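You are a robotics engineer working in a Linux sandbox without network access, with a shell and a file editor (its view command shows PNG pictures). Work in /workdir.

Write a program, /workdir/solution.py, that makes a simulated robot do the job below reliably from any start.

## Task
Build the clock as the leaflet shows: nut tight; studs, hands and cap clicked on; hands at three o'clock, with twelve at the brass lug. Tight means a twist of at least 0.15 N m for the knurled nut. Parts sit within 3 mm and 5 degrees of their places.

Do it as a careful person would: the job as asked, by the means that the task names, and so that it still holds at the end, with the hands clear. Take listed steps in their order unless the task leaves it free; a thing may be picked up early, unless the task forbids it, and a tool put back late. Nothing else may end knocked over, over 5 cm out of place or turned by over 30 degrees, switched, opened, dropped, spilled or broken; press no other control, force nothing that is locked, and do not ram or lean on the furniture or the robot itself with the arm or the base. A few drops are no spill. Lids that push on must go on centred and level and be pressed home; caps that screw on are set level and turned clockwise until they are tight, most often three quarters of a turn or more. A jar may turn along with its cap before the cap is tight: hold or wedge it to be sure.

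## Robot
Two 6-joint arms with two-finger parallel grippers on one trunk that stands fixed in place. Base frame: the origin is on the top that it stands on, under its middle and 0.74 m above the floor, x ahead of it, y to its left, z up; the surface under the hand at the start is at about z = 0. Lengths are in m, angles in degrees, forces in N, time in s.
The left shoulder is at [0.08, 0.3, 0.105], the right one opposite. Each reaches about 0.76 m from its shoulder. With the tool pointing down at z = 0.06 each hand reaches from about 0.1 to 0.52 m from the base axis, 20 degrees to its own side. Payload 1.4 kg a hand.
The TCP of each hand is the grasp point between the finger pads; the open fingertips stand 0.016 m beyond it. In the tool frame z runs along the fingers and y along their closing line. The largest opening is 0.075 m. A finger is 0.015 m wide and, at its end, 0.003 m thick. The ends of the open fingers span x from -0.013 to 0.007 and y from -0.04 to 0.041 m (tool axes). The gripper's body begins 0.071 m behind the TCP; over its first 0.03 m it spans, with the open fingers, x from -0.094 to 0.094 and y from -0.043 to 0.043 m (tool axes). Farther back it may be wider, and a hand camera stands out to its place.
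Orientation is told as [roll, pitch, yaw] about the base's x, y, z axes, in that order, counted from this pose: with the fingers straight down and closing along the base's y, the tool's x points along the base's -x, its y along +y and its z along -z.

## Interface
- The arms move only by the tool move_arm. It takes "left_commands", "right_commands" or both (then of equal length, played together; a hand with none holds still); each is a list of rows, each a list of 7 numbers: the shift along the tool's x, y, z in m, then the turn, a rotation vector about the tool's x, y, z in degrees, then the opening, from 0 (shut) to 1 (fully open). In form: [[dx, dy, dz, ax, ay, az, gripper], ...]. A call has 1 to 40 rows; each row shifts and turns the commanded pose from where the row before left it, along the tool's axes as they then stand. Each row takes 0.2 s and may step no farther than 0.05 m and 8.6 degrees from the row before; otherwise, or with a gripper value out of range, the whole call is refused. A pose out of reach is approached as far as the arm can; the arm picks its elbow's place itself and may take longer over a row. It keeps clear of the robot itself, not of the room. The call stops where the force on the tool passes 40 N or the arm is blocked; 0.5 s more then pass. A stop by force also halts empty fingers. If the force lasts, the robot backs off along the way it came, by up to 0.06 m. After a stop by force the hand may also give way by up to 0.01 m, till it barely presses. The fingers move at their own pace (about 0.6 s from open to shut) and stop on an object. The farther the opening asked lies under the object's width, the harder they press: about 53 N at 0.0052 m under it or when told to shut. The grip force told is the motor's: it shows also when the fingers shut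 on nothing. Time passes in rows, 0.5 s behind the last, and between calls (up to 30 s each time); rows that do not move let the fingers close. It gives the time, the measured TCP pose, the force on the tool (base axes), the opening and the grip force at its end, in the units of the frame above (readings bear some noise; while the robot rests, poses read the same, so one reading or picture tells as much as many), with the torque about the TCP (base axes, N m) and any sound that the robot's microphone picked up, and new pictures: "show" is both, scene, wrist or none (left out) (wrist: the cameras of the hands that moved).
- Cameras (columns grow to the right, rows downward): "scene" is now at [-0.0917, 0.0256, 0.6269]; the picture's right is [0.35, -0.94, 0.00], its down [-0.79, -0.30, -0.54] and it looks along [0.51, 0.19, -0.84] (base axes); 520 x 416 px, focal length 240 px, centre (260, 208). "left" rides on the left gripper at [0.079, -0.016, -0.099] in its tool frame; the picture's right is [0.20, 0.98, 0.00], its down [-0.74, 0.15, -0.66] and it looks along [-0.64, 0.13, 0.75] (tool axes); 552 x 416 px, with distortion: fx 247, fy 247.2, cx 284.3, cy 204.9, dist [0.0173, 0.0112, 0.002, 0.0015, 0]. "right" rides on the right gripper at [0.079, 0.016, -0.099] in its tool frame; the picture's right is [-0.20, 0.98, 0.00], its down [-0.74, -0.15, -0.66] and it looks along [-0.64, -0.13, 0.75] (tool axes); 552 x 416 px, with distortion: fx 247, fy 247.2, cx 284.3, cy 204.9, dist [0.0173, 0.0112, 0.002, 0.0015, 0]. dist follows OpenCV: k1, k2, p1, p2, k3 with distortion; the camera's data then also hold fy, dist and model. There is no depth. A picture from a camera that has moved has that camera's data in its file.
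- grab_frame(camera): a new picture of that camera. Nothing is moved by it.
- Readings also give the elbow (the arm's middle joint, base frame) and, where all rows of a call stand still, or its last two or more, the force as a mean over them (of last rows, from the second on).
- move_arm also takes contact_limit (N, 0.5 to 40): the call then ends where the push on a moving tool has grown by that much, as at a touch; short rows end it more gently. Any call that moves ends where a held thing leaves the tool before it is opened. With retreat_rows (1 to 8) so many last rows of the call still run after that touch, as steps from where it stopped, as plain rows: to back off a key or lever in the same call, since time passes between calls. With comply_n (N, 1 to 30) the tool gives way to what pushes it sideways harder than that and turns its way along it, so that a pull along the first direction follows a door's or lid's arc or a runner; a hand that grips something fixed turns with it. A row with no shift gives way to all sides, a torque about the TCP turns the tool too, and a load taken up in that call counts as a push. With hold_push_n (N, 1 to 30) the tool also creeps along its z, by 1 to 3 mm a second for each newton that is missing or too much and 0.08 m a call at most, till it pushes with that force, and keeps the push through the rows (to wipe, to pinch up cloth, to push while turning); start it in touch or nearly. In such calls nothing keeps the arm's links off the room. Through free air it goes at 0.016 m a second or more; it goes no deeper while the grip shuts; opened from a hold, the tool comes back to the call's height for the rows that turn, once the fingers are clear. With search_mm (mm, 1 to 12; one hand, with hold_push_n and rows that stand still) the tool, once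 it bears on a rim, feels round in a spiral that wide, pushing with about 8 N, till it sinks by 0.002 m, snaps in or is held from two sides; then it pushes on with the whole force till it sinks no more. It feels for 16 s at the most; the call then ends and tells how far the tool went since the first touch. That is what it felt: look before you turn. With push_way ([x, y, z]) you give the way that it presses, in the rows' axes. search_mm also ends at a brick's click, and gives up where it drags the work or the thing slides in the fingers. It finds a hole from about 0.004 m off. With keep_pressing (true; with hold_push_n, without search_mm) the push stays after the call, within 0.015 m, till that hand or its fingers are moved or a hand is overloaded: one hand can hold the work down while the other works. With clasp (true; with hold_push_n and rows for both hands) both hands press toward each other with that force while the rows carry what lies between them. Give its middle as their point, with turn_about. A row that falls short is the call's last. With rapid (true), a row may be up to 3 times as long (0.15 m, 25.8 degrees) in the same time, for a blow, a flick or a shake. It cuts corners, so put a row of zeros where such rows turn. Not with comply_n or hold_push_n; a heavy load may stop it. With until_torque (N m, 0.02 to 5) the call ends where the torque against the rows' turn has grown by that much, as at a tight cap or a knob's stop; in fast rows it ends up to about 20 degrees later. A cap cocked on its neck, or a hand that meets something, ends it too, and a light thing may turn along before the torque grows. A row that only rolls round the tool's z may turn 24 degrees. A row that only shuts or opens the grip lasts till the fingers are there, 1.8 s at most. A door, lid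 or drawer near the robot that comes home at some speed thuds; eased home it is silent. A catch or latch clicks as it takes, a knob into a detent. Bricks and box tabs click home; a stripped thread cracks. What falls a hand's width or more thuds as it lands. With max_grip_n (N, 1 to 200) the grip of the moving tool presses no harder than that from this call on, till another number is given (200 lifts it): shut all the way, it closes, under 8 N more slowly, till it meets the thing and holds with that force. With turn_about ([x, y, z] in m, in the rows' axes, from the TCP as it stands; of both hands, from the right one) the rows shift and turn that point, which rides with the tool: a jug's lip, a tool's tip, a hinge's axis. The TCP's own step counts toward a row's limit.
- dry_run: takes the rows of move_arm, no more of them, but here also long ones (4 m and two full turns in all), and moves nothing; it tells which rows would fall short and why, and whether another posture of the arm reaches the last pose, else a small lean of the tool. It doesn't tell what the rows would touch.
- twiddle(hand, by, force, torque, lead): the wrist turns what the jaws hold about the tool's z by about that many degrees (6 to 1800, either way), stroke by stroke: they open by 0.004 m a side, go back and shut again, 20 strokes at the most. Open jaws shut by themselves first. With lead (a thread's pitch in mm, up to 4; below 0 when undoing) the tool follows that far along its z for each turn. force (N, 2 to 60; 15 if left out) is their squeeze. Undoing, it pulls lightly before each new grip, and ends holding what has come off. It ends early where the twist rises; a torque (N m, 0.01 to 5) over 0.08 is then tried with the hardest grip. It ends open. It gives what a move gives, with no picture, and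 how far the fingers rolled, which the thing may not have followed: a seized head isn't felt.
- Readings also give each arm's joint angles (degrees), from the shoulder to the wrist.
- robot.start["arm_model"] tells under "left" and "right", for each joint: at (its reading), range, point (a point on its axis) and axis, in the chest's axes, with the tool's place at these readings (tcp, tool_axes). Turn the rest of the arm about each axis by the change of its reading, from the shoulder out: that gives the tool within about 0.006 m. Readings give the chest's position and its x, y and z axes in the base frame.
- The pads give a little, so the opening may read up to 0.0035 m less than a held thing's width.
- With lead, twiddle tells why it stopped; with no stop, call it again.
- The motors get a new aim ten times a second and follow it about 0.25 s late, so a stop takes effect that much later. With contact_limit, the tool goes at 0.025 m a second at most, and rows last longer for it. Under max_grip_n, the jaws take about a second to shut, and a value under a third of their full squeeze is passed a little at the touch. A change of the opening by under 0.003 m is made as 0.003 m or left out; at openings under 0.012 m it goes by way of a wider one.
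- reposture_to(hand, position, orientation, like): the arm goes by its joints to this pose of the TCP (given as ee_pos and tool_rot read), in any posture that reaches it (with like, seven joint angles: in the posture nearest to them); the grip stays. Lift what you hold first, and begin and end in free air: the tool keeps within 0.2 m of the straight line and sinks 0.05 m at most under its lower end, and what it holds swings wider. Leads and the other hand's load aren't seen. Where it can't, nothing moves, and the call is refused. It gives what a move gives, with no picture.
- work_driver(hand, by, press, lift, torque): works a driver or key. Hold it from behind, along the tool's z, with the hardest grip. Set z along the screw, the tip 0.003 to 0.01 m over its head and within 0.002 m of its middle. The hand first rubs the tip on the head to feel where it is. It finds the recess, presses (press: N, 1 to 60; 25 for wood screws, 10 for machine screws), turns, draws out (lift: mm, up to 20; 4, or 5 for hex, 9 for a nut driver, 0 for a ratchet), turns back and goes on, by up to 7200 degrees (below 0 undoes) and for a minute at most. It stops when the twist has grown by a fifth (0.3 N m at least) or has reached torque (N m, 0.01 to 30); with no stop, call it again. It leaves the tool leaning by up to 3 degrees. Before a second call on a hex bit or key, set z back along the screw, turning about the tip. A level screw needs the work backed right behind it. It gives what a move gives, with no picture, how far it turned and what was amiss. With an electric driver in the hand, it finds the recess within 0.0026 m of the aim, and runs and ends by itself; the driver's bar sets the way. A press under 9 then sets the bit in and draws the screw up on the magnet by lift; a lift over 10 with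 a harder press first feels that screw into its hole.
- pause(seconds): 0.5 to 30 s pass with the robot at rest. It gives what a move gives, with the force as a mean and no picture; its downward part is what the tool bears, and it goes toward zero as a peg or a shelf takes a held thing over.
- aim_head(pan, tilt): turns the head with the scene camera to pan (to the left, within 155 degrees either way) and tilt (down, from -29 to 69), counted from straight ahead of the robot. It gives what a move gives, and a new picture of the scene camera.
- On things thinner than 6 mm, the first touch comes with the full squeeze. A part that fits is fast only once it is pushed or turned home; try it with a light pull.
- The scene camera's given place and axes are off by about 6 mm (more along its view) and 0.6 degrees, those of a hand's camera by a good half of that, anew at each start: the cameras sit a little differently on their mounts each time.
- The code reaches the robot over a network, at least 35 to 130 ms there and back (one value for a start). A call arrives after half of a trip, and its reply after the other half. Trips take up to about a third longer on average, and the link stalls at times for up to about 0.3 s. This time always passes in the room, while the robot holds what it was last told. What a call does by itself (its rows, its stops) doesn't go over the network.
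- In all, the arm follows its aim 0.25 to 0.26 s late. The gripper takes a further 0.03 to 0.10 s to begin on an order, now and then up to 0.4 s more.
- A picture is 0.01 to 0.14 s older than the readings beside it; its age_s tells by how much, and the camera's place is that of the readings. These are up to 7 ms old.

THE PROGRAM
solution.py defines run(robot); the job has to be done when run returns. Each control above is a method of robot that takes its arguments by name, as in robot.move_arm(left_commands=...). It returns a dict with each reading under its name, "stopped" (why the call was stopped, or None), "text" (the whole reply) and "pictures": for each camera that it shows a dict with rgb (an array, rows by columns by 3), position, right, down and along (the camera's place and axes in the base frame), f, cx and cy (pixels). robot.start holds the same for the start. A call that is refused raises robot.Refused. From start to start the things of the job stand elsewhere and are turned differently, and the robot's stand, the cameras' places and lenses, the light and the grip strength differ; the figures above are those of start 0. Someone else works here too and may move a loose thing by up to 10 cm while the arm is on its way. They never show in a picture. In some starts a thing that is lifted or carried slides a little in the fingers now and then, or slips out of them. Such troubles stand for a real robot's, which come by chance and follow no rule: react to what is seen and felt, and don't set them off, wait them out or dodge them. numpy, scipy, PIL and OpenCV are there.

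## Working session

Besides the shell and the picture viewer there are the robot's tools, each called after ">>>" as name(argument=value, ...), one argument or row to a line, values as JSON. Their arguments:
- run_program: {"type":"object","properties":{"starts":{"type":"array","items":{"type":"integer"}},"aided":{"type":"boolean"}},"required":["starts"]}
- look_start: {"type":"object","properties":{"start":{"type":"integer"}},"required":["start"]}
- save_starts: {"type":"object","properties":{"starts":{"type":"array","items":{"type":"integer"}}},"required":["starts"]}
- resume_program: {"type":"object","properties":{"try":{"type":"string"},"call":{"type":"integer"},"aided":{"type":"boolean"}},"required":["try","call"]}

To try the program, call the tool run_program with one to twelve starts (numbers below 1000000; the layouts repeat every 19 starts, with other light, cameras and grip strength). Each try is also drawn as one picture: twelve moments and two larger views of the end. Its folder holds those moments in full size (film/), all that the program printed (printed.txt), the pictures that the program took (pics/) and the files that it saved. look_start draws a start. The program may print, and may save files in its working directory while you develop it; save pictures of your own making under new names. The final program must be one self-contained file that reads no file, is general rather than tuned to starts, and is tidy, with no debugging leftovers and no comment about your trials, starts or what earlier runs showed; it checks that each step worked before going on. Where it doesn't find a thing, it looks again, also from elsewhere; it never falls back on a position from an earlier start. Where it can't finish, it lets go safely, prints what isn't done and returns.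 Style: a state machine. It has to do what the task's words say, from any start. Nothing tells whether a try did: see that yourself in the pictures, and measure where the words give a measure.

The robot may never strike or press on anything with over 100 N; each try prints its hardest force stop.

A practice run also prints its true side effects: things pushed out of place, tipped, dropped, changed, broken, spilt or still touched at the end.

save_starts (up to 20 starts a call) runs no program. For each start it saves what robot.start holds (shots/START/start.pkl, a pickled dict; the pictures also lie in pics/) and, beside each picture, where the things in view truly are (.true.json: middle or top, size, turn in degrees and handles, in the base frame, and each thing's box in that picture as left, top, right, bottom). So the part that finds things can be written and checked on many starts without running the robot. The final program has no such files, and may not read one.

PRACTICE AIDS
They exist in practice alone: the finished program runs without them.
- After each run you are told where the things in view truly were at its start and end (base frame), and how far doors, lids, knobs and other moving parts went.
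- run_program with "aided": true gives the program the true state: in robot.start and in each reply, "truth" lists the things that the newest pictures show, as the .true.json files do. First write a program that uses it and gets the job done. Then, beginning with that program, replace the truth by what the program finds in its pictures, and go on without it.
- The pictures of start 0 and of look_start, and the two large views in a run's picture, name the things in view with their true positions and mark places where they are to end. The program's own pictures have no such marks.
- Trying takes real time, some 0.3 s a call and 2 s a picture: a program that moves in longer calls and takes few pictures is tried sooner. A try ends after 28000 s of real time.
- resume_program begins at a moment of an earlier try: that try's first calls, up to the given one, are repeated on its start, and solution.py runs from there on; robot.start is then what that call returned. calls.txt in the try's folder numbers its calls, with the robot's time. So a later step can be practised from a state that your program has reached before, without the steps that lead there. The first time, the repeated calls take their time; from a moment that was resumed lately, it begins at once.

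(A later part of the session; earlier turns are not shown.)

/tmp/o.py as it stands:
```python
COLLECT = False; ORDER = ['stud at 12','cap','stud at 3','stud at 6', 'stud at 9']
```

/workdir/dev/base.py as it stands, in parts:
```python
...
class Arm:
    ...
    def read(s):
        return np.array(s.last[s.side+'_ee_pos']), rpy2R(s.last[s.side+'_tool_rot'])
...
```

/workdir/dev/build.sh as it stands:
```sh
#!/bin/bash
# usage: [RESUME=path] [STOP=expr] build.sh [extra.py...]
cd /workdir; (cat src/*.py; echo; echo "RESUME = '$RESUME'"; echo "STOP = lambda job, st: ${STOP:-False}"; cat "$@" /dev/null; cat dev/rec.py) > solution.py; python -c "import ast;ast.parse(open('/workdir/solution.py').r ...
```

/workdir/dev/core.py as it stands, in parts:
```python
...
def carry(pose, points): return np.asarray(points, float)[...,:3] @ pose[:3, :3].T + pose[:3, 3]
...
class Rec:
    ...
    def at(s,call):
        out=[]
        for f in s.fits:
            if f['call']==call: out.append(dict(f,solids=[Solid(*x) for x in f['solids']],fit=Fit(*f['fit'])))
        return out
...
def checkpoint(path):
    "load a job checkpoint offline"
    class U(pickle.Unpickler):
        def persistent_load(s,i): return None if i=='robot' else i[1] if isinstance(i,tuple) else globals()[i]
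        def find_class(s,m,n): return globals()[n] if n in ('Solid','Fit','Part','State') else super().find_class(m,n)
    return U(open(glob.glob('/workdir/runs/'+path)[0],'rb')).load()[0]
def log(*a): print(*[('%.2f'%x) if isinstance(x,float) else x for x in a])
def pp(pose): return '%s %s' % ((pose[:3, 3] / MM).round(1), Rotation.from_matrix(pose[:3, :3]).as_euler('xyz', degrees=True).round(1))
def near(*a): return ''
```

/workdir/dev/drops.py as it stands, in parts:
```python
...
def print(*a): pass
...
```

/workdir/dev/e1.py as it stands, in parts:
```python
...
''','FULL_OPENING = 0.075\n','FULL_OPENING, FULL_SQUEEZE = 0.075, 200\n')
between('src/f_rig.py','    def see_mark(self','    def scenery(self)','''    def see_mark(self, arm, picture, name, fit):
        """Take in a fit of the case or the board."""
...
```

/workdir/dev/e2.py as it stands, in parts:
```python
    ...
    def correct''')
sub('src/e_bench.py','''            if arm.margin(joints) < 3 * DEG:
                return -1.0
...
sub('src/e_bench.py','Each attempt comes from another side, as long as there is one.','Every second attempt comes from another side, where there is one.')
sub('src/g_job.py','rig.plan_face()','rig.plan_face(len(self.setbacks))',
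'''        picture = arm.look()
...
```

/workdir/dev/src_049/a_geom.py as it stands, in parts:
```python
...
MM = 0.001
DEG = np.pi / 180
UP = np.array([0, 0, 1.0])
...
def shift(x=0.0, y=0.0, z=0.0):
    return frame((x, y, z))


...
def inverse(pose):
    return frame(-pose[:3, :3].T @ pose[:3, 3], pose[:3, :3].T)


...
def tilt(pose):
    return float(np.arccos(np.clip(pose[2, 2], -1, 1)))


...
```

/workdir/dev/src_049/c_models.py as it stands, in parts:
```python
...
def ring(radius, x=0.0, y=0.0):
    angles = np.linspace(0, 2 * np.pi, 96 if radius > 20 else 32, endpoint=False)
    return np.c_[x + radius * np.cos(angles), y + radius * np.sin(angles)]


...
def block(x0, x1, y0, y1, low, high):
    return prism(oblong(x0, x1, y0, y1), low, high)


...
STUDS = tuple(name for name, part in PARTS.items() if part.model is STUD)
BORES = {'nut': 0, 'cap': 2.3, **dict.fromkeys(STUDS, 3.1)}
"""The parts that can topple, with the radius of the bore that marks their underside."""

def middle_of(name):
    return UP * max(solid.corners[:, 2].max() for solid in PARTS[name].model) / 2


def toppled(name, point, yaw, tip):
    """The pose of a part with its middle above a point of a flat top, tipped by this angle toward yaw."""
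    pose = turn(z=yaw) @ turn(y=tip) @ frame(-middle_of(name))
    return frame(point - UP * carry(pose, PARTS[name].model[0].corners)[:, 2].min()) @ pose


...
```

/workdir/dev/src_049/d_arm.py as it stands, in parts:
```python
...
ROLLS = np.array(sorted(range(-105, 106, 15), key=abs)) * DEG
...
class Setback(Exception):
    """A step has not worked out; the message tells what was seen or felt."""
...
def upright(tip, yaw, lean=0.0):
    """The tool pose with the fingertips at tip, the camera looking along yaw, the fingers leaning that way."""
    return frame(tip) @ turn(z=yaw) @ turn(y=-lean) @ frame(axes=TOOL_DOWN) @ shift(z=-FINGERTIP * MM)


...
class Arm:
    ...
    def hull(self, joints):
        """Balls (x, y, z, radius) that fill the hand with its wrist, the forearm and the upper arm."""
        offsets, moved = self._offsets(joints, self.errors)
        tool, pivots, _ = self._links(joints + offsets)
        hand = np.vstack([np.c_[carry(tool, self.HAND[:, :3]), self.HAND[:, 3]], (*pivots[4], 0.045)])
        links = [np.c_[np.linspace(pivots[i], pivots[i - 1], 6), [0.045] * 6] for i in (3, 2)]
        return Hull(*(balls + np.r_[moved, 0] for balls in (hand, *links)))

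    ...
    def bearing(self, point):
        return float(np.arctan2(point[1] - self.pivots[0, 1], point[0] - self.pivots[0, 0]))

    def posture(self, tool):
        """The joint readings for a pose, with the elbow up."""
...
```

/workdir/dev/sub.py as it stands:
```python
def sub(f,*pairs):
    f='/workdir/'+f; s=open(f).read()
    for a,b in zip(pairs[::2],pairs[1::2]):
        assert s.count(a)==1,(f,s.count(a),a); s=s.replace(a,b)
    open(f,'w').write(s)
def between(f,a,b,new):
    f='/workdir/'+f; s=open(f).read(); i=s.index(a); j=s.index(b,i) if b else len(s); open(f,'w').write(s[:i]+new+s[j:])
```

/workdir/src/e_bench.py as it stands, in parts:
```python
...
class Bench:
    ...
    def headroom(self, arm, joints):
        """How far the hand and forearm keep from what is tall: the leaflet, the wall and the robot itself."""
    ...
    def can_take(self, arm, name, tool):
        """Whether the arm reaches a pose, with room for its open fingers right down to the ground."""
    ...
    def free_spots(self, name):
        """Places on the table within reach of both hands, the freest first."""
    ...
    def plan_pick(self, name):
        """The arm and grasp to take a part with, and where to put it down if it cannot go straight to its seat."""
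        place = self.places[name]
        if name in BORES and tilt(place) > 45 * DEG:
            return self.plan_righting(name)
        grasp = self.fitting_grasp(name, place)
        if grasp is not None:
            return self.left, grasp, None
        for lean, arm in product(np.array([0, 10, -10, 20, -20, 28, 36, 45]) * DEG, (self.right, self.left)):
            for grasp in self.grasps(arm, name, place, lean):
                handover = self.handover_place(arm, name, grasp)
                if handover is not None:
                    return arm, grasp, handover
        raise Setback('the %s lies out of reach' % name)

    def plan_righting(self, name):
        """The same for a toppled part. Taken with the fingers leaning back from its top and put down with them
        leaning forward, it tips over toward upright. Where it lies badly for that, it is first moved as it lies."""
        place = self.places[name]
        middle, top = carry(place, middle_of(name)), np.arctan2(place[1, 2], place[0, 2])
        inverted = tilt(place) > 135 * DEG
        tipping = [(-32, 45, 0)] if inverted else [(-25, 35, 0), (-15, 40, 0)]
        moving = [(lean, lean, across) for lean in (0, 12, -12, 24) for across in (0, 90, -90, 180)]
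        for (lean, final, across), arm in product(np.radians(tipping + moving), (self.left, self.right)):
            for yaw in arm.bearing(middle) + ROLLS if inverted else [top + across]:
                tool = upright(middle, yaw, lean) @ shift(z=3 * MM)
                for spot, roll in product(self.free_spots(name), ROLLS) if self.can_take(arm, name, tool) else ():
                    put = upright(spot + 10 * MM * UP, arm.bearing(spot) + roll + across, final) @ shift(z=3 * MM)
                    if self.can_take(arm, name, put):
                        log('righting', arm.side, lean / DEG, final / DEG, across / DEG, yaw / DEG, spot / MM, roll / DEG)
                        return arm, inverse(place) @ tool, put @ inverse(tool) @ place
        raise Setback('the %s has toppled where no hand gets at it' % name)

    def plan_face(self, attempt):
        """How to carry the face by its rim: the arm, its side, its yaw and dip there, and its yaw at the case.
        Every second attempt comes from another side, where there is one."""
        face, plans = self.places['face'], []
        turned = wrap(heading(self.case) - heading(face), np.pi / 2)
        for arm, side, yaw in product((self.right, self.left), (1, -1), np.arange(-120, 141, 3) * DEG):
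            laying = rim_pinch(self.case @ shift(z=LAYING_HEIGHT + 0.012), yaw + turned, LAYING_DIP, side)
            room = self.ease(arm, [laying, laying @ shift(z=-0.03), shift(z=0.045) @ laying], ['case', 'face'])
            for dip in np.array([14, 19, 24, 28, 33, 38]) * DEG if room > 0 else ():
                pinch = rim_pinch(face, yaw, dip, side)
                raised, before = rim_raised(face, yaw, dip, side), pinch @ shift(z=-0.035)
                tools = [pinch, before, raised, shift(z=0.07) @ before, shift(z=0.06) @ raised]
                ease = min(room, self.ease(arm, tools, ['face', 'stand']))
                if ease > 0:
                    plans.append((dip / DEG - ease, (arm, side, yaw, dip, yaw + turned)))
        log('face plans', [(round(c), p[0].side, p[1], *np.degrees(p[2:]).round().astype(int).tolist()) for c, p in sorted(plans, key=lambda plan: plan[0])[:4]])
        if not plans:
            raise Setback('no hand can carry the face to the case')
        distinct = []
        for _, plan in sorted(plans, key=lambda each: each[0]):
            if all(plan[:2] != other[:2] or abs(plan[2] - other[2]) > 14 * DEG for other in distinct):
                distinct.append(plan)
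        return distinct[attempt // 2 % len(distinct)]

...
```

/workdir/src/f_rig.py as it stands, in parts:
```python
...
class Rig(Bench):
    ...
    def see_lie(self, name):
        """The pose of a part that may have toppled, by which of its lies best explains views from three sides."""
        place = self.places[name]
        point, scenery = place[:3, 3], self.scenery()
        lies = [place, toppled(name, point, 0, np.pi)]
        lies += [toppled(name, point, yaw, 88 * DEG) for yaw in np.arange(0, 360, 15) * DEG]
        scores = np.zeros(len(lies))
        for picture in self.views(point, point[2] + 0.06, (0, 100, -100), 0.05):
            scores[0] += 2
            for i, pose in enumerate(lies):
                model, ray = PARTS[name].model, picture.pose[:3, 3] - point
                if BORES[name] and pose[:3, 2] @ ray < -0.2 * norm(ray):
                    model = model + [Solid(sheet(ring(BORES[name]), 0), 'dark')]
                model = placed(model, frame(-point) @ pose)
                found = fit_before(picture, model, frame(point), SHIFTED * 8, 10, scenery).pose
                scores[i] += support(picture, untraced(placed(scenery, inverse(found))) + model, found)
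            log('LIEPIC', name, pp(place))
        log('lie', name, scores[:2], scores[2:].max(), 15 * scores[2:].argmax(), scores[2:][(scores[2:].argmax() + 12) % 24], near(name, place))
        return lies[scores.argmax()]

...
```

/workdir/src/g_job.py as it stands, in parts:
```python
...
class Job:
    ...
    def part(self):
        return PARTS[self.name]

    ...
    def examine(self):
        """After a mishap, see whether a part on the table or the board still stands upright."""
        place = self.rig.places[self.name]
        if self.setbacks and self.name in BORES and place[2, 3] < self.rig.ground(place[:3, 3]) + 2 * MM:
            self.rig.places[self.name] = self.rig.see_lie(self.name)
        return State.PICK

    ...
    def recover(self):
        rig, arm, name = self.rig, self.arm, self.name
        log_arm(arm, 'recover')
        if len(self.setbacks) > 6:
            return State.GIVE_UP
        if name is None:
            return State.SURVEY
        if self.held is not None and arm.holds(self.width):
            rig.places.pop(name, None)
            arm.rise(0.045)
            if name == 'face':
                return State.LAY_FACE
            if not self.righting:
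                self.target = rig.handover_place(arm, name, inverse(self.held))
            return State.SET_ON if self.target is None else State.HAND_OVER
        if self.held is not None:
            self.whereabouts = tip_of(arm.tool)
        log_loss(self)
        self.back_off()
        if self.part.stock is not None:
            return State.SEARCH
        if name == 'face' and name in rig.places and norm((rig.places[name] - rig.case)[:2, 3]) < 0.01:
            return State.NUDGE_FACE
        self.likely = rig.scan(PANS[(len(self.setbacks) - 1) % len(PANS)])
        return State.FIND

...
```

```bash
cd /workdir && cp dev/final_047.py solution.py && cp -r src dev/src_049 && for s in 71 72 82; do awk -v s="049_start$s" '/^runs/{on=index($0,s)} on' /tmp/l49 | awk '{buf=buf"\n"$0} /RESULT/{if ($0 ~ /FAILED|139/) print buf; buf=""}' | cut -c1-80; done | head -90
```

```text
[254] lie [28 15] 30 180 26 T<[299.  47.   6.] -71 93>
[254] righting left 0 0 90 270 [195. 115.   0.] 0
[265]  fingers did not close on the cap
[280] lie [27 13] 29 180 24 T<[299.  47.   6.] -71 93>
[280]  cap has toppled where no hand gets at it
[295] lie [28  15] 30 180 23 T<[299.  47.   6.] -71 93>
[295]  cap has toppled where no hand gets at it
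[309] lie [29 14] 29 180 23 T<[299.  47.   6.] -71 93>
[309]  cap has toppled where no hand gets at it
[324] lie [28 14] 32 180 24 T<[299.  47.   6.] -71 93>
[324]  cap has toppled where no hand gets at it
[339] lie [27 15] 29 180 24 T<[299.  47.   6.] -71 93>
[339]  cap has toppled where no hand gets at it
[339] RESULT cap FAILED

[382] lie [29 32] 16 135 12 T<[339. 148.  16.] 157 0>
[382]  stud at 3 has toppled where no hand gets at it
[396] lie [24 28] 14 135 11 T<[339. 148.  16.] 157 0>
[396]  stud at 3 has toppled where no hand gets at it
[411] lie [26 28 ] 15 135 13 T<[339. 148.  16.] 157 0>
[411]  stud at 3 has toppled where no hand gets at it
[425] lie [26 27] 18 135 14 T<[339. 148.  16.] 157 0>
[425]  stud at 3 has toppled where no hand gets at it
[440] lie [29 29] 17 135 11 T<[339. 148.  16.] 157 0>
[440]  stud at 3 lies out of reach
[454] lie [25 29] 19 135 13 T<[339. 148.  16.] 157 0>
[454]  stud at 3 has toppled where no hand gets at it
[454] RESULT stud at 3 FAILED

[161] lie [20 12.  ] 20 345 15 T<[203. 105.   6.] 2 139>
[183] RESULT cap tilt 139 setbacks 1

[226] lie [22  9] 42 270 30 T<[222.  34.  15.] 178 86>
[226] righting right 0 0 180 90 [135. 130.   0.] 75
[273] lie [35 28] 46 150 38 T<[138. 130.   7.] 65 87>
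[273] righting left -25 35 0 150 [135. 130.   0.] -45
[276]  left hand cannot reach the place
[291] lie [31 24] 46 150 37 T<[138. 130.   7.] 65 87>
[291] righting left -25 35 0 150 [135. 130.   0.] -45
[294]  left hand cannot reach the place
[309] lie [35  28] 47 150 40 T<[138. 130.   7.] 65 87>
[309] righting left -25 35 0 150 [135. 130.   0.] -45
[312]  left hand cannot reach the place
[327] lie [33 24] 46 150 36 T<[138. 130.   7.] 65 87>
[327] righting left -25 35 0 150 [135. 130.   0.] -45
[330]  left hand cannot reach the place
[345] lie [35 26] 46 150 37 T<[138. 130.   7.] 65 87>
[345] righting left -25 35 0 150 [135. 130.   0.] -45
[348]  left hand cannot reach the place
[348] RESULT stud at 3 FAILED

[435]  stud at 6 is not to be found
[491]  stud at 6 is not to be found
[545]  stud at 6 is not to be found
[601]  stud at 6 is not to be found
[657]  stud at 6 is not to be found
[711]  stud at 6 is not to be found
[711] RESULT stud at 6 FAILED

[196] lie [30  21] 26 195 21 T<[307.  -6.   6.] -161 139>
[208]  fingers did not close on the cap
[223] lie [31 20] 27 75 25 T<[307.  -4.   6.] -148 139>
[236]  fingers did not close on the cap
[251] lie [35 43] 23 60 16 T<[313.  -8.   5.] -150 180>
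[251] righting left -32 45 0 39 [190. 120.   0.] -30
[267]  fingers did not close on the cap
[282] lie [40 44] 21 135 18 T<[307. -10.   5.] -163 180>
[282] righting left -32 45 0 38 [190. 120.   0.] -30
[330] lie [19  7] 24 270 23 T<[190. 124.   6.] 1 88>
[330] righting left -25 35 0 -90 [190. 120.   0.] -15
[352]  left hand cannot reach the place
[354]  left hand cannot reach the place
[354] RESULT cap FAILED

[471] lie [48 60 ] 23 225 22 T<[202. -37.  14.] 35 180>
[471] righting left 0 0 0 -82 [190. 120.   0.] 0
[516] lie [47 61] 28 135 22 T<[192. 126.   6.] 63 180>
[516] righting left -32 45 0 -83 [190. 120.   0.] -30
[554] lie [22 11] 45 270 30 T<[192. 123.   7.] -2 87>
[554] righting left -25 35 0 -90 [190. 120.   0.] -15
[571]  left hand cannot reach the place
[573]  left hand cannot reach the place
[575]  left hand cannot reach the place
[577]  left hand cannot reach the place
[577] RESULT stud at 6 FAILED
```

```bash
cd /workdir && grep -n -B14 -A2 "force on\|by force\|passed 40" runs/049_start72/log.txt | cut -c1-190 | head -40; echo ----; awk '/^runs/{on=index($0,"049_start78")} on' /tmp/l49 | awk '{buf=buf"\n"$0} /RESULT/{if ($0 ~ /FAILED|139/) print buf; buf=""}' | cut -c1-80
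```

```text
884-[805]    touch 4.00 1.03 [-0.4, 0.0, 2.2]
885-[806]    touch 6.00 2.95 [-0.4, 0.2, 0.7]
886-[807]    touch 8.00 4.76 [-0.1, 1.0, 2.7]
887-[807]   ground off 0.67
888-[808] see stud at 9 0.87 42 [  1.21   0.31   0.02 180.    -0.14  -0.  ] T<[119.  46.   6.] 76.0 180 [ 0. 11.]>
889-[810]    settle [-0.4 -0.5  0.3]
890-[811]    settle [-0.  -0.4  0.3]
891-[812] see stud at 9 0.87 41 [  0.08   0.1    0.03 180.     0.25   0.  ] T<[119.  46.   6.] 76.0 180 [ 0. 11.]>
892-[813] grip left tip [114.8  44.9   4.1] F [-1.0, 0.1, -0.1] T [-0.01, 0.01, 0.04] open 12.9 15.80
893-[814] grip left tip [114.7  45.    4.1] F [-0.5, -0.3, -0.3] T [-0.02, 0.03, 0.03] open 12.6 52.20
894-[815] see stud at 9 0.70 16 [   0.74    0.5     0.   -179.98    0.08    0.15] T<[119.  47.   6.] 76.0 180 [ 0. 11.]>
895-[815] held [3.  0.6 8.3] [ -7.6 -31.2  14.3]
896-[816] ===== HAND_OVER stud at 9 t=1520
897-[816] travel left via 0 room 0.00 height 46.00
898:[818]   ~ move_arm stopped in row 4 (left hand): the force on the tool passed its limit at 42 N (the readings are from after the stop) (hand on the robot's body); the commanded pose is n
899:[818] SETBACK stud at 9 the left hand was stopped in row 4 (left hand): the force on the tool passed its limit at 42 N (the readings are from after the stop) (hand on the robot's body)
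900-[818] ===== RECOVER stud at 9 t=1528
901-[818] recover left tip [115.3  46.8  38.2] F [0.7, 2.6, 8.5] T [1.34, 0.41, -0.16] open 12.6 52.00
----

[568]  stud at 6 is not to be found
[616]  stud at 6 is not to be found
[664]  stud at 6 is not to be found
[710]  stud at 6 is not to be found
[760]  stud at 6 is not to be found
[806]  stud at 6 is not to be found
[806] RESULT stud at 6 FAILED
```

```bash
cd /workdir && awk '/^\[35[0-4]\]/' runs/049_start82/log.txt | cut -c1-330 | head -12; echo; awk '/^\[27[4-6]\]/' runs/049_start72/log.txt | cut -c1-330 | head -6; echo; grep -E "^\[79[0-9]\].*righting|^\[80[0-9]\].*righting" runs/049_start72/log.txt; grep -E "TRUTH stud at 6" runs/049_start72/log.txt runs/049_start78/log.txt | head -1 | cut -c1-300; cd dev; python - <<'E'
from core import *
job=checkpoint('049_start72/ck_816_HAND_OVER.pkl'); rig,arm=job.rig,job.arm
print('limits',np.degrees(arm.limits).round().tolist()); print('joints',np.degrees(arm.joints).round())
print('hull',(arm.hull(arm.joints).hand/MM).round().tolist()); print('headroom',rig.headroom(arm,arm.joints)/MM)
print('box corners',(carry(arm.tool,block(-94,94,-43,43,-101,-71))/MM).round().tolist())
job=checkpoint('049_start72/ck_818_RECOVER.pkl'); rig,arm=job.rig,job.arm
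print('joints',np.degrees(arm.joints).round(),'headroom',rig.headroom(arm,arm.joints)/MM)
R=Rec('049_start72'); 
import glob
print(sorted(int(p.split('/')[-1].split('_')[0]) for p in glob.glob('/workdir/runs/049_start72/pics/*.png'))[-14:])
E
```

```text
[350] see cap 1.00 11 [ -0.     2.21  -0.07  -0.47 -88.1    0.49] T<[190. 124.   6.] 1.0 88 [-2. 14.]>
[350] held [ 3.9  2.2 13.4] [-179.8  -62.9  179.8]
[351] ===== HAND_OVER cap t=560
[351] travel left via 0 room 0.00 height 46.00
[352]   ~ move_arm left hand out of reach, approached as far as the arm can: row 16 (row 16: the arm would meet the robot's body; short by 0.001 m and 3.0 degrees)
[352] SETBACK cap the left hand cannot reach the place
[352] ===== RECOVER cap t=564
[352] recover left tip [186.9 119.9  45.5] F [-0.9, -0.2, -0.7] T [0.02, -0.02, 0.03] open 10.9 59.20
[353] ===== HAND_OVER cap t=565
[353] travel left via 0 room 0.00 height 46.48
[354]   ~ move_arm left hand out of reach, approached as far as the arm can: row 3 (row 3: the arm would meet the robot's body; short by 0.009 m and 1.0 degrees)
[354] SETBACK cap the left hand cannot reach the place

[275] see stud at 3 0.89 33 [  0.23   2.91   7.06  -0.84 -88.     0.87] T<[138. 130.   7.] 65.0 87 [-3. 16.]>
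[276]   ~ move_arm left hand out of reach, approached as far as the arm can: row 1 (row 1: the arm would meet the robot's body; short by 0.006 m and 0.0 degrees)
[276] SETBACK stud at 3 the left hand cannot reach the place
[276] ===== RECOVER stud at 3 t=419
[276] recover left tip [138.4 122.7  39.4] F [-0.9, -0.7, 0.9] T [0.02, -0.02, 0.03] open 30.3 0.00

[798] righting left -32.00 45.00 0.00 12.35 [120.  40.   0.] 0.00
runs/049_start72/log.txt:[379] TRUTH stud at 6 [([0.138, 0.13, 0.007], 65.0, 87, [-0.003, 0.016]), ([0.237, -0.085, 0.014], -146.0, 180, [0.008, 0.019]), ([0.186, -0.108, 0.022], -102.0, 0, [0.016, 0.027])]
limits [[-148.0, 173.0], [-88.0, 118.0], [2.0, 175.0], [-88.0, 88.0], [2.0, 178.0], [-118.0, 118.0]]
joints [ 53.  14. 121.  56.  61.  62.]
hull [[145.0, 53.0, 51.0, 24.0], [171.0, 58.0, 70.0, 34.0], [191.0, 63.0, 93.0, 40.0], [216.0, 68.0, 77.0, 40.0], [226.0, 70.0, 124.0, 38.0], [246.0, 75.0, 158.0, 45.0], [154.0, 55.0, 145.0, 25.0], [110.0, 45.0, 167.0, 30.0], [267.0, 44.0, 145.0, 45.0]]
headroom 38.57766428555953
box corners [[261.0, 34.0, 73.0], [105.0, 0.0, 172.0], [87.0, 84.0, 171.0], [243.0, 118.0, 73.0], [246.0, 30.0, 47.0], [90.0, -3.0, 146.0], [71.0, 81.0, 146.0], [228.0, 114.0, 47.0]]
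joints [ 82. -34. 153.  14.  92.   3.] headroom 24.356023719209666
[914, 920, 923, 931, 936, 938, 940, 942, 944, 946, 955, 958, 961, 963]
```

```bash
cd /workdir/dev && python - <<'E'
from sub import *
between('src/e_bench.py','    def plan_righting(','    def plan_face(','''    def plan_righting(self, name):
        """The same for a toppled part. Taken with the fingers leaning back from its top and put down with them
        leaning forward, it tips over toward upright. Where it lies badly for that, it is first moved as it lies."""
        def possible(arm, tool, lean):
            return self.can_take(arm, name, tool) and self.headroom(arm, arm.posture(tool)) > 0.07 * np.sin(abs(lean))

        place = self.places[name]
        middle, top = carry(place, middle_of(name)), np.arctan2(place[1, 2], place[0, 2])
        inverted = tilt(place) > 160 * DEG
        tipping = [(-32, 45, 0)] if inverted else [(-25, 35, 0), (-15, 40, 0)]
        moving = [(lean, lean, across) for lean in (0, 12, -12, 24) for across in (0, 90, -90, 180)]
        for (lean, final, across), arm in product(np.radians(tipping + moving), (self.left, self.right)):
            for yaw in arm.bearing(middle) + ROLLS if inverted else [top + across]:
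                tool = upright(middle, yaw, lean) @ shift(z=3 * MM)
                for spot, roll in product(self.free_spots(name), ROLLS) if possible(arm, tool, lean) else ():
                    put = upright(spot + 10 * MM * UP, arm.bearing(spot) + roll + across, final) @ shift(z=3 * MM)
                    if possible(arm, put, final):
                        log('righting', arm.side, lean / DEG, final / DEG, across / DEG, yaw / DEG, spot / MM, roll / DEG)
                        return arm, inverse(place) @ tool, put @ inverse(tool) @ place
        raise Setback('the %s has toppled where no hand gets at it' % name)

''')
between('src/c_models.py','BORES = {','\n\ndef middle_of','''LIES = {'nut': (0, [88]), 'cap': (2.3, [88, 139, 180]), **dict.fromkeys(STUDS, (3.1, [88, 180]))}
"""The parts that can topple: the radius of the bore that marks their underside, and the tilts they can rest at."""
''')
sub('src/e_bench.py','name in BORES','name in LIES')
sub('src/g_job.py','self.name in BORES','self.name in LIES','len(self.setbacks) > 6','len(self.setbacks) > 8')
sub('src/f_rig.py','''        place = self.places[name]
        point, scenery = place[:3, 3], self.scenery()
        lies = [place, toppled(name, point, 0, np.pi)]
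        lies += [toppled(name, point, yaw, 88 * DEG) for yaw in np.arange(0, 360, 15) * DEG]
''','''        place, (bore, tips) = self.places[name], LIES[name]
        point, scenery = place[:3, 3], self.scenery()
        lies = [place] + [toppled(name, point, yaw * DEG, tip * DEG)
                          for tip in tips for yaw in range(0, 360 if tip < 180 else 1, 15)]
''','if BORES[name] and','if bore and','ring(BORES[name])','ring(bore)',
'''        log('lie', name, scores[:2], scores[2:].max(), 15 * scores[2:].argmax(), scores[2:][(scores[2:].argmax() + 12) % 24], near(name, place))
''','''        log('lie', name, round(tilt(lies[scores.argmax()]) / DEG), {t: round(max(s for s, p in zip(scores, lies) if abs(tilt(p) / DEG - t) < 3)) for t in (0, *tips)}, near(name, place))
''',"            log('LIEPIC', name, pp(place))\n",'')
E
cat > t47.py <<'E'
from core import *
import re,collections
from multiprocessing import Pool
cases=[]
for d in sorted(glob.glob('/workdir/runs/04[89]_*')):
    seen=set(); L=open(d+'/log.txt').read()
    for m in re.finditer(r'\[(\d+)\] lie (stud at \d+|cap|nut)',L):
        if m.group(2) not in seen and os.path.exists('%s/ck_%s_PICK.pkl'%(d,m.group(1))): seen.add(m.group(2)); cases.append((os.path.basename(d),m.group(1)))
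def one(c):
    job=checkpoint('%s/ck_%s_PICK.pkl'%c); rig,name=job.rig,job.name; out=[]
    for step in range(7):
        place=rig.places[name]
        if tilt(place)<45*DEG: return c,'ok',out
        try: arm,grasp,target=rig.plan_righting(name)
        except Setback: return c,'stuck',out+[(place[:2,3]/MM).round().tolist()]
        t=tilt(target)/DEG; mid=carry(target,middle_of(name))*[1,1,0]
        out.append('%s%d>%d'%(arm.side[0],tilt(place)/DEG,t))
        rig.places[name]=toppled(name,mid,np.arctan2(target[1,2],target[0,2]),(0 if t<45 else 88 if t<120 else 180)*DEG)
    return c,'loop',out
with Pool(8) as P: R=P.map(one,cases)
print(collections.Counter((r[1],len(r[2])) for r in R))
for r in R:
    if r[1]!='ok' or len(r[2])>3: print(r)
E
python t47.py 2>&1 | tail -24
```

```text
  File "/workdir/src/e_bench.py", line 211, in possible
    return self.can_take(arm, name, tool) and self.headroom(arm, arm.posture(tool)) > 0.07 * np.sin(abs(lean))
           ~~~~~~~~~~~~~^^^^^^^^^^^^^^^^^
  File "/workdir/src/e_bench.py", line 157, in can_take
    return (post_gaps(np.c_[points, np.zeros(len(points))], self.posts([name])) > 3 * MM
                                                            ~~~~~~~~~~^^^^^^^^
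  File "/workdir/src/e_bench.py", line 39, in posts
    for x, y, radius, top in POSTS[name]]).reshape(-1, 4)
                             ~~~~~^^^^^^
KeyError: 'xcap'
"""

The above exception was the direct cause of the following exception:

Traceback (most recent call last):
  File "/workdir/dev/t47.py", line 20, in <module>
    with Pool(8) as P: R=P.map(one,cases)
                         ~~~~~^^^^^^^^^^^
KeyError: 'xcap'
```

```bash
cd /workdir/dev && sed -i "s/rig,name=job.rig,job.name; out=\[\]/rig,name=job.rig,job.name; out=[]; rig.places={k:v for k,v in rig.places.items() if k[0]!='x'}/" t47.py && python t47.py 2>&1 | tail -24 | cut -c1-170
```

```text
righting left -25.00 35.00 0.00 -99.20 [190. 120.   0.] -45.00
righting right -25.00 35.00 0.00 -45.00 [190. 120.   0.] 0.00
righting left 12.00 12.00 90.00 255.00 [135. 130.   0.] 0.00
righting left -25.00 35.00 0.00 -66.26 [135. 130.   0.] -60.00
righting left 0.00 0.00 90.00 195.00 [140. 130.   0.] 0.00
righting left -25.00 35.00 0.00 -64.85 [140. 130.   0.] -60.00
righting left 0.00 0.00 90.00 270.00 [195. 115.   0.] 0.00
righting left -25.00 35.00 0.00 -53.88 [195. 115.   0.] -45.00
righting right 12.00 12.00 180.00 90.00 [220.  60.   0.] -75.00
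righting left -25.00 35.00 0.00 -8.98 [220.  60.   0.] 0.00
righting right -32.00 45.00 0.00 -62.78 [190. 120.   0.] 15.00
righting right 0.00 0.00 0.00 87.79 [190. 120.   0.] -30.00
righting left -15.00 40.00 0.00 42.79 [190. 120.   0.] -45.00
righting left 0.00 0.00 0.00 -74.40 [150. 130.   0.] 0.00
righting left -32.00 45.00 0.00 -92.16 [150. 130.   0.] -60.00
righting left -15.00 40.00 0.00 -122.16 [150. 130.   0.] -60.00
Counter({('ok', 0): 17, ('ok', 2): 17, ('ok', 3): 12, ('ok', 1): 5, ('stuck', 1): 5, ('ok', 4): 2})
(('048_start72', '72'), 'ok', ['l180>179', 'l180>103', 'l88>88', 'l88>27'])
(('048_start73', '210'), 'stuck', [[254.0, 139.0]])
(('048_start75', '65'), 'stuck', [[92.0, 33.0]])
(('048_start77', '702'), 'stuck', [[326.0, -7.0]])
(('049_start71', '66'), 'stuck', [[318.0, 55.0]])
(('049_start71', '382'), 'stuck', [[284.0, 92.0]])
(('049_start72', '755'), 'ok', ['l180>180', 'l180>103', 'l88>88', 'l88>27'])
```

```bash
cd /workdir; echo "COLLECT = False; ORDER = ['cap','stud at 12','stud at 3','nut']" > /tmp/o.py; dev/build.sh /tmp/o.py dev/drops.py
```

```text
(no output)
```

>>> run_program(
  starts=[72,74,76,77,80,82],
  aided=true,
)

```text
start 72: the program ran to its end; ended at 1343 s after 915 calls; force stops 0; side effects: none; picture: runs/050_start72/film.png
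truly, at the start (base frame, m): clock movement middle [0.163, -0.226, 0.027], turned 16.0 degrees; poured clock face middle [0.283, 0.364, 0.034], turned -103.0 degrees; washer middle [0.329, -0.009, 0.018], turned -102.0 degrees; knurled nut middle [0.317, -0.068, 0.019], turned -102.0 degrees; hour stud middle [0.213, 0.021, 0.022], turned -102.0 degrees; hour stud middle [0.204, -0.022, 0.022], turned -102.0 degrees; hour stud middle [0.195, -0.065, 0.022], turned -102.0 degrees; hour stud middle [0.187, -0.108, 0.022], turned -102.0 degrees; hour hand middle [0.289, -0.008, 0.019], turned -102.0 degrees; minute hand middle [0.233, -0.081, 0.019], turned -12.0 degrees; clock case middle [0.307, 0.15, 0.021], turned -90.0 degrees; long frame rail middle [0.282, 0.505, 0.011], turned 0.0 degrees; clock leaflet middle [0.563, 0.092, 0.133], turned -81.0 degrees; short frame rail middle [0.282, 0.554, 0.011], turned 0.0 degrees; peg board middle [0.26, -0.056, 0.01], turned -102.0 degrees; long frame rail middle [0.282, 0.603, 0.011], turned 0.0 degrees
truly, at the end (base frame, m): clock movement middle [0.163, -0.226, 0.027], turned 16.0 degrees; poured clock face middle [0.283, 0.364, 0.034], turned -103.0 degrees; washer middle [0.329, -0.008, 0.018], turned -101.0 degrees; knurled nut middle [0.313, -0.024, 0.017], turned -154.0 degrees; hour stud middle [0.194, -0.066, 0.022], turned -101.0 degrees; hour stud middle [0.186, -0.109, 0.022], turned -101.0 degrees; hour hand middle [0.285, -0.007, 0.019], turned -108.0 degrees; minute hand middle [0.232, -0.081, 0.019], turned -11.0 degrees; long frame rail middle [0.282, 0.505, 0.011], turned 0.0 degrees; short frame rail middle [0.282, 0.554, 0.011], turned 0.0 degrees; long frame rail middle [0.282, 0.603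, 0.011], turned 0.0 degrees; short frame rail middle [0.282, 0.652, 0.011], turned 0.0 degrees; peg board middle [0.259, -0.056, 0.01], turned -101.0 degrees; back board middle [0.282, 0.83, 0.016], turned -90.0 degrees; clock case middle [0.307, 0.15, 0.021], turned -90.0 degrees

start 74: the program ran to its end; ended at 799 s after 488 calls; force stops 0; side effects: none; picture: runs/050_start74/film.png
truly, at the start (base frame, m): clock movement middle [0.405, -0.12, 0.027], turned -138.0 degrees; poured clock face middle [0.265, 0.317, 0.034], turned -78.0 degrees; washer middle [0.317, -0.104, 0.018], turned -91.0 degrees; knurled nut middle [0.316, -0.164, 0.019], turned -91.0 degrees; hour stud middle [0.195, -0.228, 0.022], turned -91.0 degrees; hour hand middle [0.277, -0.111, 0.019], turned -91.0 degrees; minute hand middle [0.236, -0.193, 0.019], turned -1.0 degrees; long frame rail middle [0.332, 0.455, 0.011], turned 0.0 degrees; clock leaflet middle [0.608, 0.203, 0.133], turned -102.0 degrees; peg board middle [0.258, -0.163, 0.01], turned -91.0 degrees; clock case middle [0.357, 0.1, 0.021], turned -90.0 degrees; short frame rail middle [0.332, 0.504, 0.011], turned 0.0 degrees; long frame rail middle [0.332, 0.553, 0.011], turned 0.0 degrees; short frame rail middle [0.332, 0.602, 0.011], turned 0.0 degrees
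truly, at the end (base frame, m): clock movement middle [0.405, -0.12, 0.027], turned -138.0 degrees; poured clock face middle [0.265, 0.317, 0.034], turned -78.0 degrees; washer middle [0.317, -0.104, 0.018], turned -91.0 degrees; knurled nut middle [0.335, 0.111, 0.02], turned 25.0 degrees; hour stud middle [0.36, 0.096, 0.016], turned -141.0 degrees; hour stud middle [0.343, 0.101, 0.017], turned 81.0 degrees; hour stud middle [0.196, -0.184, 0.022], turned -91.0 degrees; hour stud middle [0.195, -0.228, 0.022], turned -91.0 degrees; hour hand middle [0.277, -0.111, 0.019], turned -91.0 degrees; minute hand middle [0.235, -0.193, 0.019], turned -1.0 degrees; centre cap middle [0.328, 0.101, 0.015], turned 118.0 degrees; peg board middle [0.257, -0.163, 0.01], turned -91.0 degrees; short frame rail middle [0.332, 0.504, 0.011], turned 0.0 degrees; long frame rail middle [0.332, 0.553, 0.011], turned 0.0 degrees; long frame rail middle [0.332, 0.455, 0.011], turned 0.0 degrees; short frame rail middle [0.332, 0.602, 0.011], turned 0.0 degrees

start 76: the program ran to its end; ended at 1047 s after 555 calls; force stops 0; side effects: none; picture: runs/050_start76/film.png
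truly, at the start (base frame, m): clock movement middle [0.394, -0.02, 0.027], turned 31.0 degrees; poured clock face middle [0.239, 0.381, 0.034], turned -89.0 degrees; washer middle [0.23, -0.026, 0.018], turned -65.0 degrees; knurled nut middle [0.255, -0.08, 0.019], turned -65.0 degrees; hour hand middle [0.197, -0.049, 0.019], turned -65.0 degrees; minute hand middle [0.196, -0.141, 0.019], turned 25.0 degrees; clock case middle [0.307, 0.15, 0.021], turned -90.0 degrees; clock leaflet middle [0.614, 0.157, 0.133], turned -88.0 degrees; long frame rail middle [0.282, 0.505, 0.011], turned 0.0 degrees; peg board middle [0.202, -0.105, 0.01], turned -65.0 degrees; short frame rail middle [0.282, 0.554, 0.011], turned 0.0 degrees; long frame rail middle [0.282, 0.603, 0.011], turned 0.0 degrees; short frame rail middle [0.282, 0.652, 0.011], turned 0.0 degrees
truly, at the end (base frame, m): clock movement middle [0.394, -0.02, 0.027], turned 31.0 degrees; poured clock face middle [0.239, 0.381, 0.034], turned -89.0 degrees; washer middle [0.23, -0.025, 0.018], turned -74.0 degrees; knurled nut middle [0.287, 0.149, 0.013], turned -10.0 degrees; hour stud middle [0.212, -0.015, 0.015], turned 48.0 degrees; hour stud middle [0.156, -0.151, 0.022], turned -65.0 degrees; hour stud middle [0.175, -0.191, 0.022], turned -65.0 degrees; hour hand middle [0.197, -0.049, 0.019], turned -65.0 degrees; minute hand middle [0.196, -0.141, 0.019], turned 25.0 degrees; centre cap middle [0.167, -0.015, 0.005], turned 58.0 degrees; long frame rail middle [0.282, 0.505, 0.011], turned 0.0 degrees; short frame rail middle [0.282, 0.554, 0.011], turned 0.0 degrees; long frame rail middle [0.282, 0.603, 0.011], turned 0.0 degrees; short frame rail middle [0.282, 0.652, 0.011], turned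 0.0 degrees; peg board middle [0.202, -0.105, 0.01], turned -65.0 degrees; back board middle [0.282, 0.83, 0.016], turned -90.0 degrees

start 77: the program ran to its end; ended at 1645 s after 862 calls; force stops 0; side effects: none; picture: runs/050_start77/film.png
truly, at the start (base frame, m): clock movement middle [0.462, -0.032, 0.027], turned 131.0 degrees; poured clock face middle [0.325, 0.348, 0.034], turned -82.0 degrees; washer middle [0.358, 0.006, 0.018], turned -83.0 degrees; knurled nut middle [0.365, -0.054, 0.019], turned -83.0 degrees; hour hand middle [0.319, -0.006, 0.019], turned -83.0 degrees; minute hand middle [0.289, -0.093, 0.019], turned 7.0 degrees; centre cap middle [0.372, -0.113, 0.021], turned -83.0 degrees; drying puck middle [0.325, 0.348, 0.015], turned -102.0 degrees; clock case middle [0.357, 0.15, 0.021], turned -90.0 degrees; long frame rail middle [0.332, 0.505, 0.011], turned 0.0 degrees; peg board middle [0.307, -0.06, 0.01], turned -83.0 degrees; short frame rail middle [0.332, 0.554, 0.011], turned 0.0 degrees; clock leaflet middle [0.676, 0.197, 0.133], turned -91.0 degrees; long frame rail middle [0.332, 0.603, 0.011], turned 0.0 degrees; short frame rail middle [0.332, 0.652, 0.011], turned 0.0 degrees
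truly, at the end (base frame, m):

start 80: the program ran to its end; ended at 1486 s after 763 calls; force stops 0; side effects: none; picture: runs/050_start80/film.png
truly, at the start (base frame, m): clock movement middle [0.384, -0.111, 0.027], turned -22.0 degrees; poured clock face middle [0.326, 0.346, 0.034], turned -90.0 degrees; washer middle [0.261, -0.038, 0.018], turned -119.0 degrees; knurled nut middle [0.231, -0.091, 0.019], turned -119.0 degrees; hour hand middle [0.222, -0.025, 0.019], turned -119.0 degrees; minute hand middle [0.147, -0.078, 0.019], turned -29.0 degrees; drying puck middle [0.326, 0.346, 0.015], turned -110.0 degrees; clock case middle [0.357, 0.15, 0.021], turned -90.0 degrees; long frame rail middle [0.332, 0.505, 0.011], turned 0.0 degrees; clock leaflet middle [0.623, 0.175, 0.133], turned -74.0 degrees; short frame rail middle [0.332, 0.554, 0.011], turned 0.0 degrees; long frame rail middle [0.332, 0.603, 0.011], turned 0.0 degrees; peg board middle [0.18, -0.062, 0.01], turned -119.0 degrees; short frame rail middle [0.332, 0.652, 0.011], turned 0.0 degrees
truly, at the end (base frame, m):

start 82: the program ran to its end; ended at 1162 s after 607 calls; force stops 0; side effects: none; picture: runs/050_start82/film.png
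truly, at the start (base frame, m): clock movement middle [0.467, -0.094, 0.027], turned -7.0 degrees; poured clock face middle [0.386, 0.338, 0.034], turned -80.0 degrees; washer middle [0.274, -0.035, 0.018], turned -82.0 degrees; knurled nut middle [0.282, -0.095, 0.019], turned -82.0 degrees; hour hand middle [0.235, -0.047, 0.019], turned -82.0 degrees; minute hand middle [0.207, -0.135, 0.019], turned 8.0 degrees; drying puck middle [0.386, 0.338, 0.015], turned -100.0 degrees; clock case middle [0.357, 0.15, 0.021], turned -90.0 degrees; long frame rail middle [0.332, 0.505, 0.011], turned 0.0 degrees; short frame rail middle [0.332, 0.554, 0.011], turned 0.0 degrees; peg board middle [0.224, -0.102, 0.01], turned -82.0 degrees; clock leaflet middle [0.617, 0.073, 0.133], turned -90.0 degrees; long frame rail middle [0.332, 0.603, 0.011], turned 0.0 degrees; short frame rail middle [0.332, 0.652, 0.011], turned 0.0 degrees
truly, at the end (base frame, m): clock movement middle [0.467, -0.094, 0.027], turned -7.0 degrees; poured clock face middle [0.386, 0.338, 0.034], turned -80.0 degrees; washer middle [0.273, -0.035, 0.018], turned -83.0 degrees; knurled nut middle [0.311, 0.141, 0.013], turned -12.0 degrees; hour stud middle [0.339, 0.148, 0.016], turned -49.0 degrees; hour hand middle [0.235, -0.047, 0.019], turned -82.0 degrees; minute hand middle [0.206, -0.135, 0.019], turned 8.0 degrees; long frame rail middle [0.332, 0.505, 0.011], turned 0.0 degrees; short frame rail middle [0.332, 0.554, 0.011], turned 0.0 degrees; long frame rail middle [0.332, 0.603, 0.011], turned 0.0 degrees; short frame rail middle [0.332, 0.652, 0.011], turned 0.0 degrees; peg board middle [0.224, -0.102, 0.01], turned -82.0 degrees; back board middle [0.332, 0.83, 0.016], turned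 -90.0 degrees; clock case middle [0.357, 0.15, 0.021], turned -90.0 degrees
```

```bash
cd /workdir && cp dev/final_047.py solution.py && for s in runs/050_*; do echo $s; grep -E "\] (lie |righting|RESULT|SETBACK)" $s/log.txt | grep -v "dropped on purpose$\|turned over$" | sed -e 's/\.00//g' -e 's/\] lie [a-z]* \(at [0-9]* \)\?/] lie /' -e 's/\.[0-9][0-9]\?//g' -e 's/ \[[- 0-9]*\. *[-0-9]*\.\]>/>/' | cut -c1-95 | sed -e 's/SETBACK \(stud at [0-9]*\|cap\|nut\) the//' -e 's/FAILED.*/FAILED/'; done > /tmp/l50; grep RESULT /tmp/l50 | awk '{$1="";$2="";print}' | tr '\n' ';'; echo; grep -v "lie \[\|\] lie\|righting\|RESULT\|^runs" /tmp/l50 | awk '{$1="";print}' | sort | uniq -c
```

```text
  cap tilt 0 setbacks 7;  stud at 12 tilt 0 setbacks 5;  stud at 3 FAILED;  nut FAILED;  cap tilt 0 setbacks 3;  stud at 12 tilt 0 setbacks 3;  stud at 3 tilt 1 setbacks 1;  nut tilt 180 setbacks 1;  cap FAILED;  stud at 12 FAILED;  stud at 3 FAILED;  nut tilt 0 setbacks 1;  cap FAILED;  stud at 12 tilt 0 setbacks 3;  stud at 3 tilt 0 setbacks 1;  nut FAILED;  cap FAILED;  stud at 12 FAILED;  stud at 3 tilt 0 setbacks 2;  nut FAILED;  cap FAILED;  stud at 12 tilt 0 setbacks 1;  stud at 3 FAILED;  nut tilt 179 setbacks 1;
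      1  cap has been moved
      9  cap has toppled where no hand gets at it
     12  cap is not where it lay
      9  cap lies out of reach
      3  fingers did not close on the stud at 3
      1  left hand was stopped in row 12 (left hand): the held thing left the tool
      2  nut has toppled where no hand gets at it
     16  nut is not to be found
      4  nut is not where it lay
      2  nut lies out of reach
      1  right hand was stopped in row 22 (right hand): the held thing left
      8  stud at 12 has toppled where no hand gets at it
      8  stud at 12 lies out of reach
      9  stud at 3 has toppled where no hand gets at it
     12  stud at 3 is not where it lay
```

```bash
cd /workdir && awk '/^runs/{s=substr($0,15)} {buf[n++]=$0} /RESULT/{if ($0 ~ /FAILED/) {print "== " s, $3,$4,$5; k=0; for(i=0;i<n&&k<4;i++) if (buf[i]!~/^runs/) {print buf[i]; k++}}; n=0}' /tmp/l50 | cut -c1-85
```

```text
== 72 stud at 3
[645] lie 88 {0: 25, 88: 40, 180: 15} T<[191. -24.  15.] -12 88>
[645]  stud at 3 has toppled where no hand gets at it
[662]  fingers did not close on the stud at 3
[681]  stud at 3 is not where it lay
== 72 nut FAILED 
[800] lie 88 {0: 22, 88: 24} T<[313. -24.  17.] -154 146>
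[800]  nut has toppled where no hand gets at it
[815] lie 0 {0: 20, 88: 17} T<[313. -24.  17.] -154 146>
[815]  nut lies out of reach
== 76 cap FAILED 
[90] lie 180 {0: 38, 88: 23, 139: 20, 180: 46} T<[167. -15.   5.] 58 180>
[90]  cap has toppled where no hand gets at it
[104] lie 180 {0: 41, 88: 26, 139: 20, 180: 49} T<[167. -15.   5.] 58 180>
[104]  cap has toppled where no hand gets at it
== 76 stud at 12
[231] lie 88 {0: 26, 88: 34, 180: 19} T<[213. -17.  15.] 25 86>
[231]  stud at 12 has toppled where no hand gets at it
[246] lie 88 {0: 27, 88: 35, 180: 20} T<[213. -17.  15.] 25 86>
[246]  stud at 12 has toppled where no hand gets at it
== 76 stud at 3
[379] lie 88 {0: 15, 88: 25, 180: 7} T<[ 114. -138.    7.] -74 86>
[379]  stud at 3 has toppled where no hand gets at it
[394] lie 88 {0: 16, 88: 32, 180: 8} T<[ 114. -138.    7.] -74 86>
[394]  stud at 3 has toppled where no hand gets at it
== 77 cap FAILED 
[90] lie 0 {0: 13, 88: 9, 139: 2, 180: 0} T<[108. -32.   5.] -74 0>
[90]  cap lies out of reach
[104] lie 0 {0: 16, 88: 9, 139: 4, 180: 3} T<[108. -32.   5.] -74 0>
[104]  cap lies out of reach
== 77 nut FAILED 
[524]  nut is not to be found
[572]  nut is not to be found
[620]  nut is not to be found
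[668]  nut is not to be found
== 80 cap FAILED 
[66] lie 0 {0: 16, 88: 15, 139: 10, 180: 3} T<[327.  71.   6.] 117 93>
[66]  cap lies out of reach
[80] lie 139 {0: 18, 88: 16, 139: 18, 180: 10} T<[327.  71.   6.] 117 93>
[80] righting left 0 0 90 -75 [140. 130.   0.] 0
== 80 stud at 12
[233] lie 0 {0: 28, 88: 16, 180: 14} T<[247. -12.  14.] -85 0>
[233]  stud at 12 lies out of reach
[247] lie 0 {0: 31, 88: 19, 180: 18} T<[247. -12.  14.] -85 0>
[247]  stud at 12 lies out of reach
== 80 nut FAILED 
[505]  nut is not to be found
[541]  nut is not to be found
[579]  nut is not to be found
[612]  nut is not to be found
== 82 cap FAILED 
[93] lie 88 {0: 22, 88: 24, 139: 20, 180: 9} T<[168.  83.   6.] -20 88>
[93] righting right 0 0 0 75 [190. 120.   0.] 45
[139] lie 88 {0: 29, 88: 32, 139: 19, 180: 17} T<[191. 122.   6.] 29 88>
[139] righting right 0 0 0 120 [190. 120.   0.] 45
== 82 stud at 3
[425]  stud at 3 is not where it lay
[435]  stud at 3 is not where it lay
[445]  stud at 3 is not where it lay
[455]  stud at 3 is not where it lay
```

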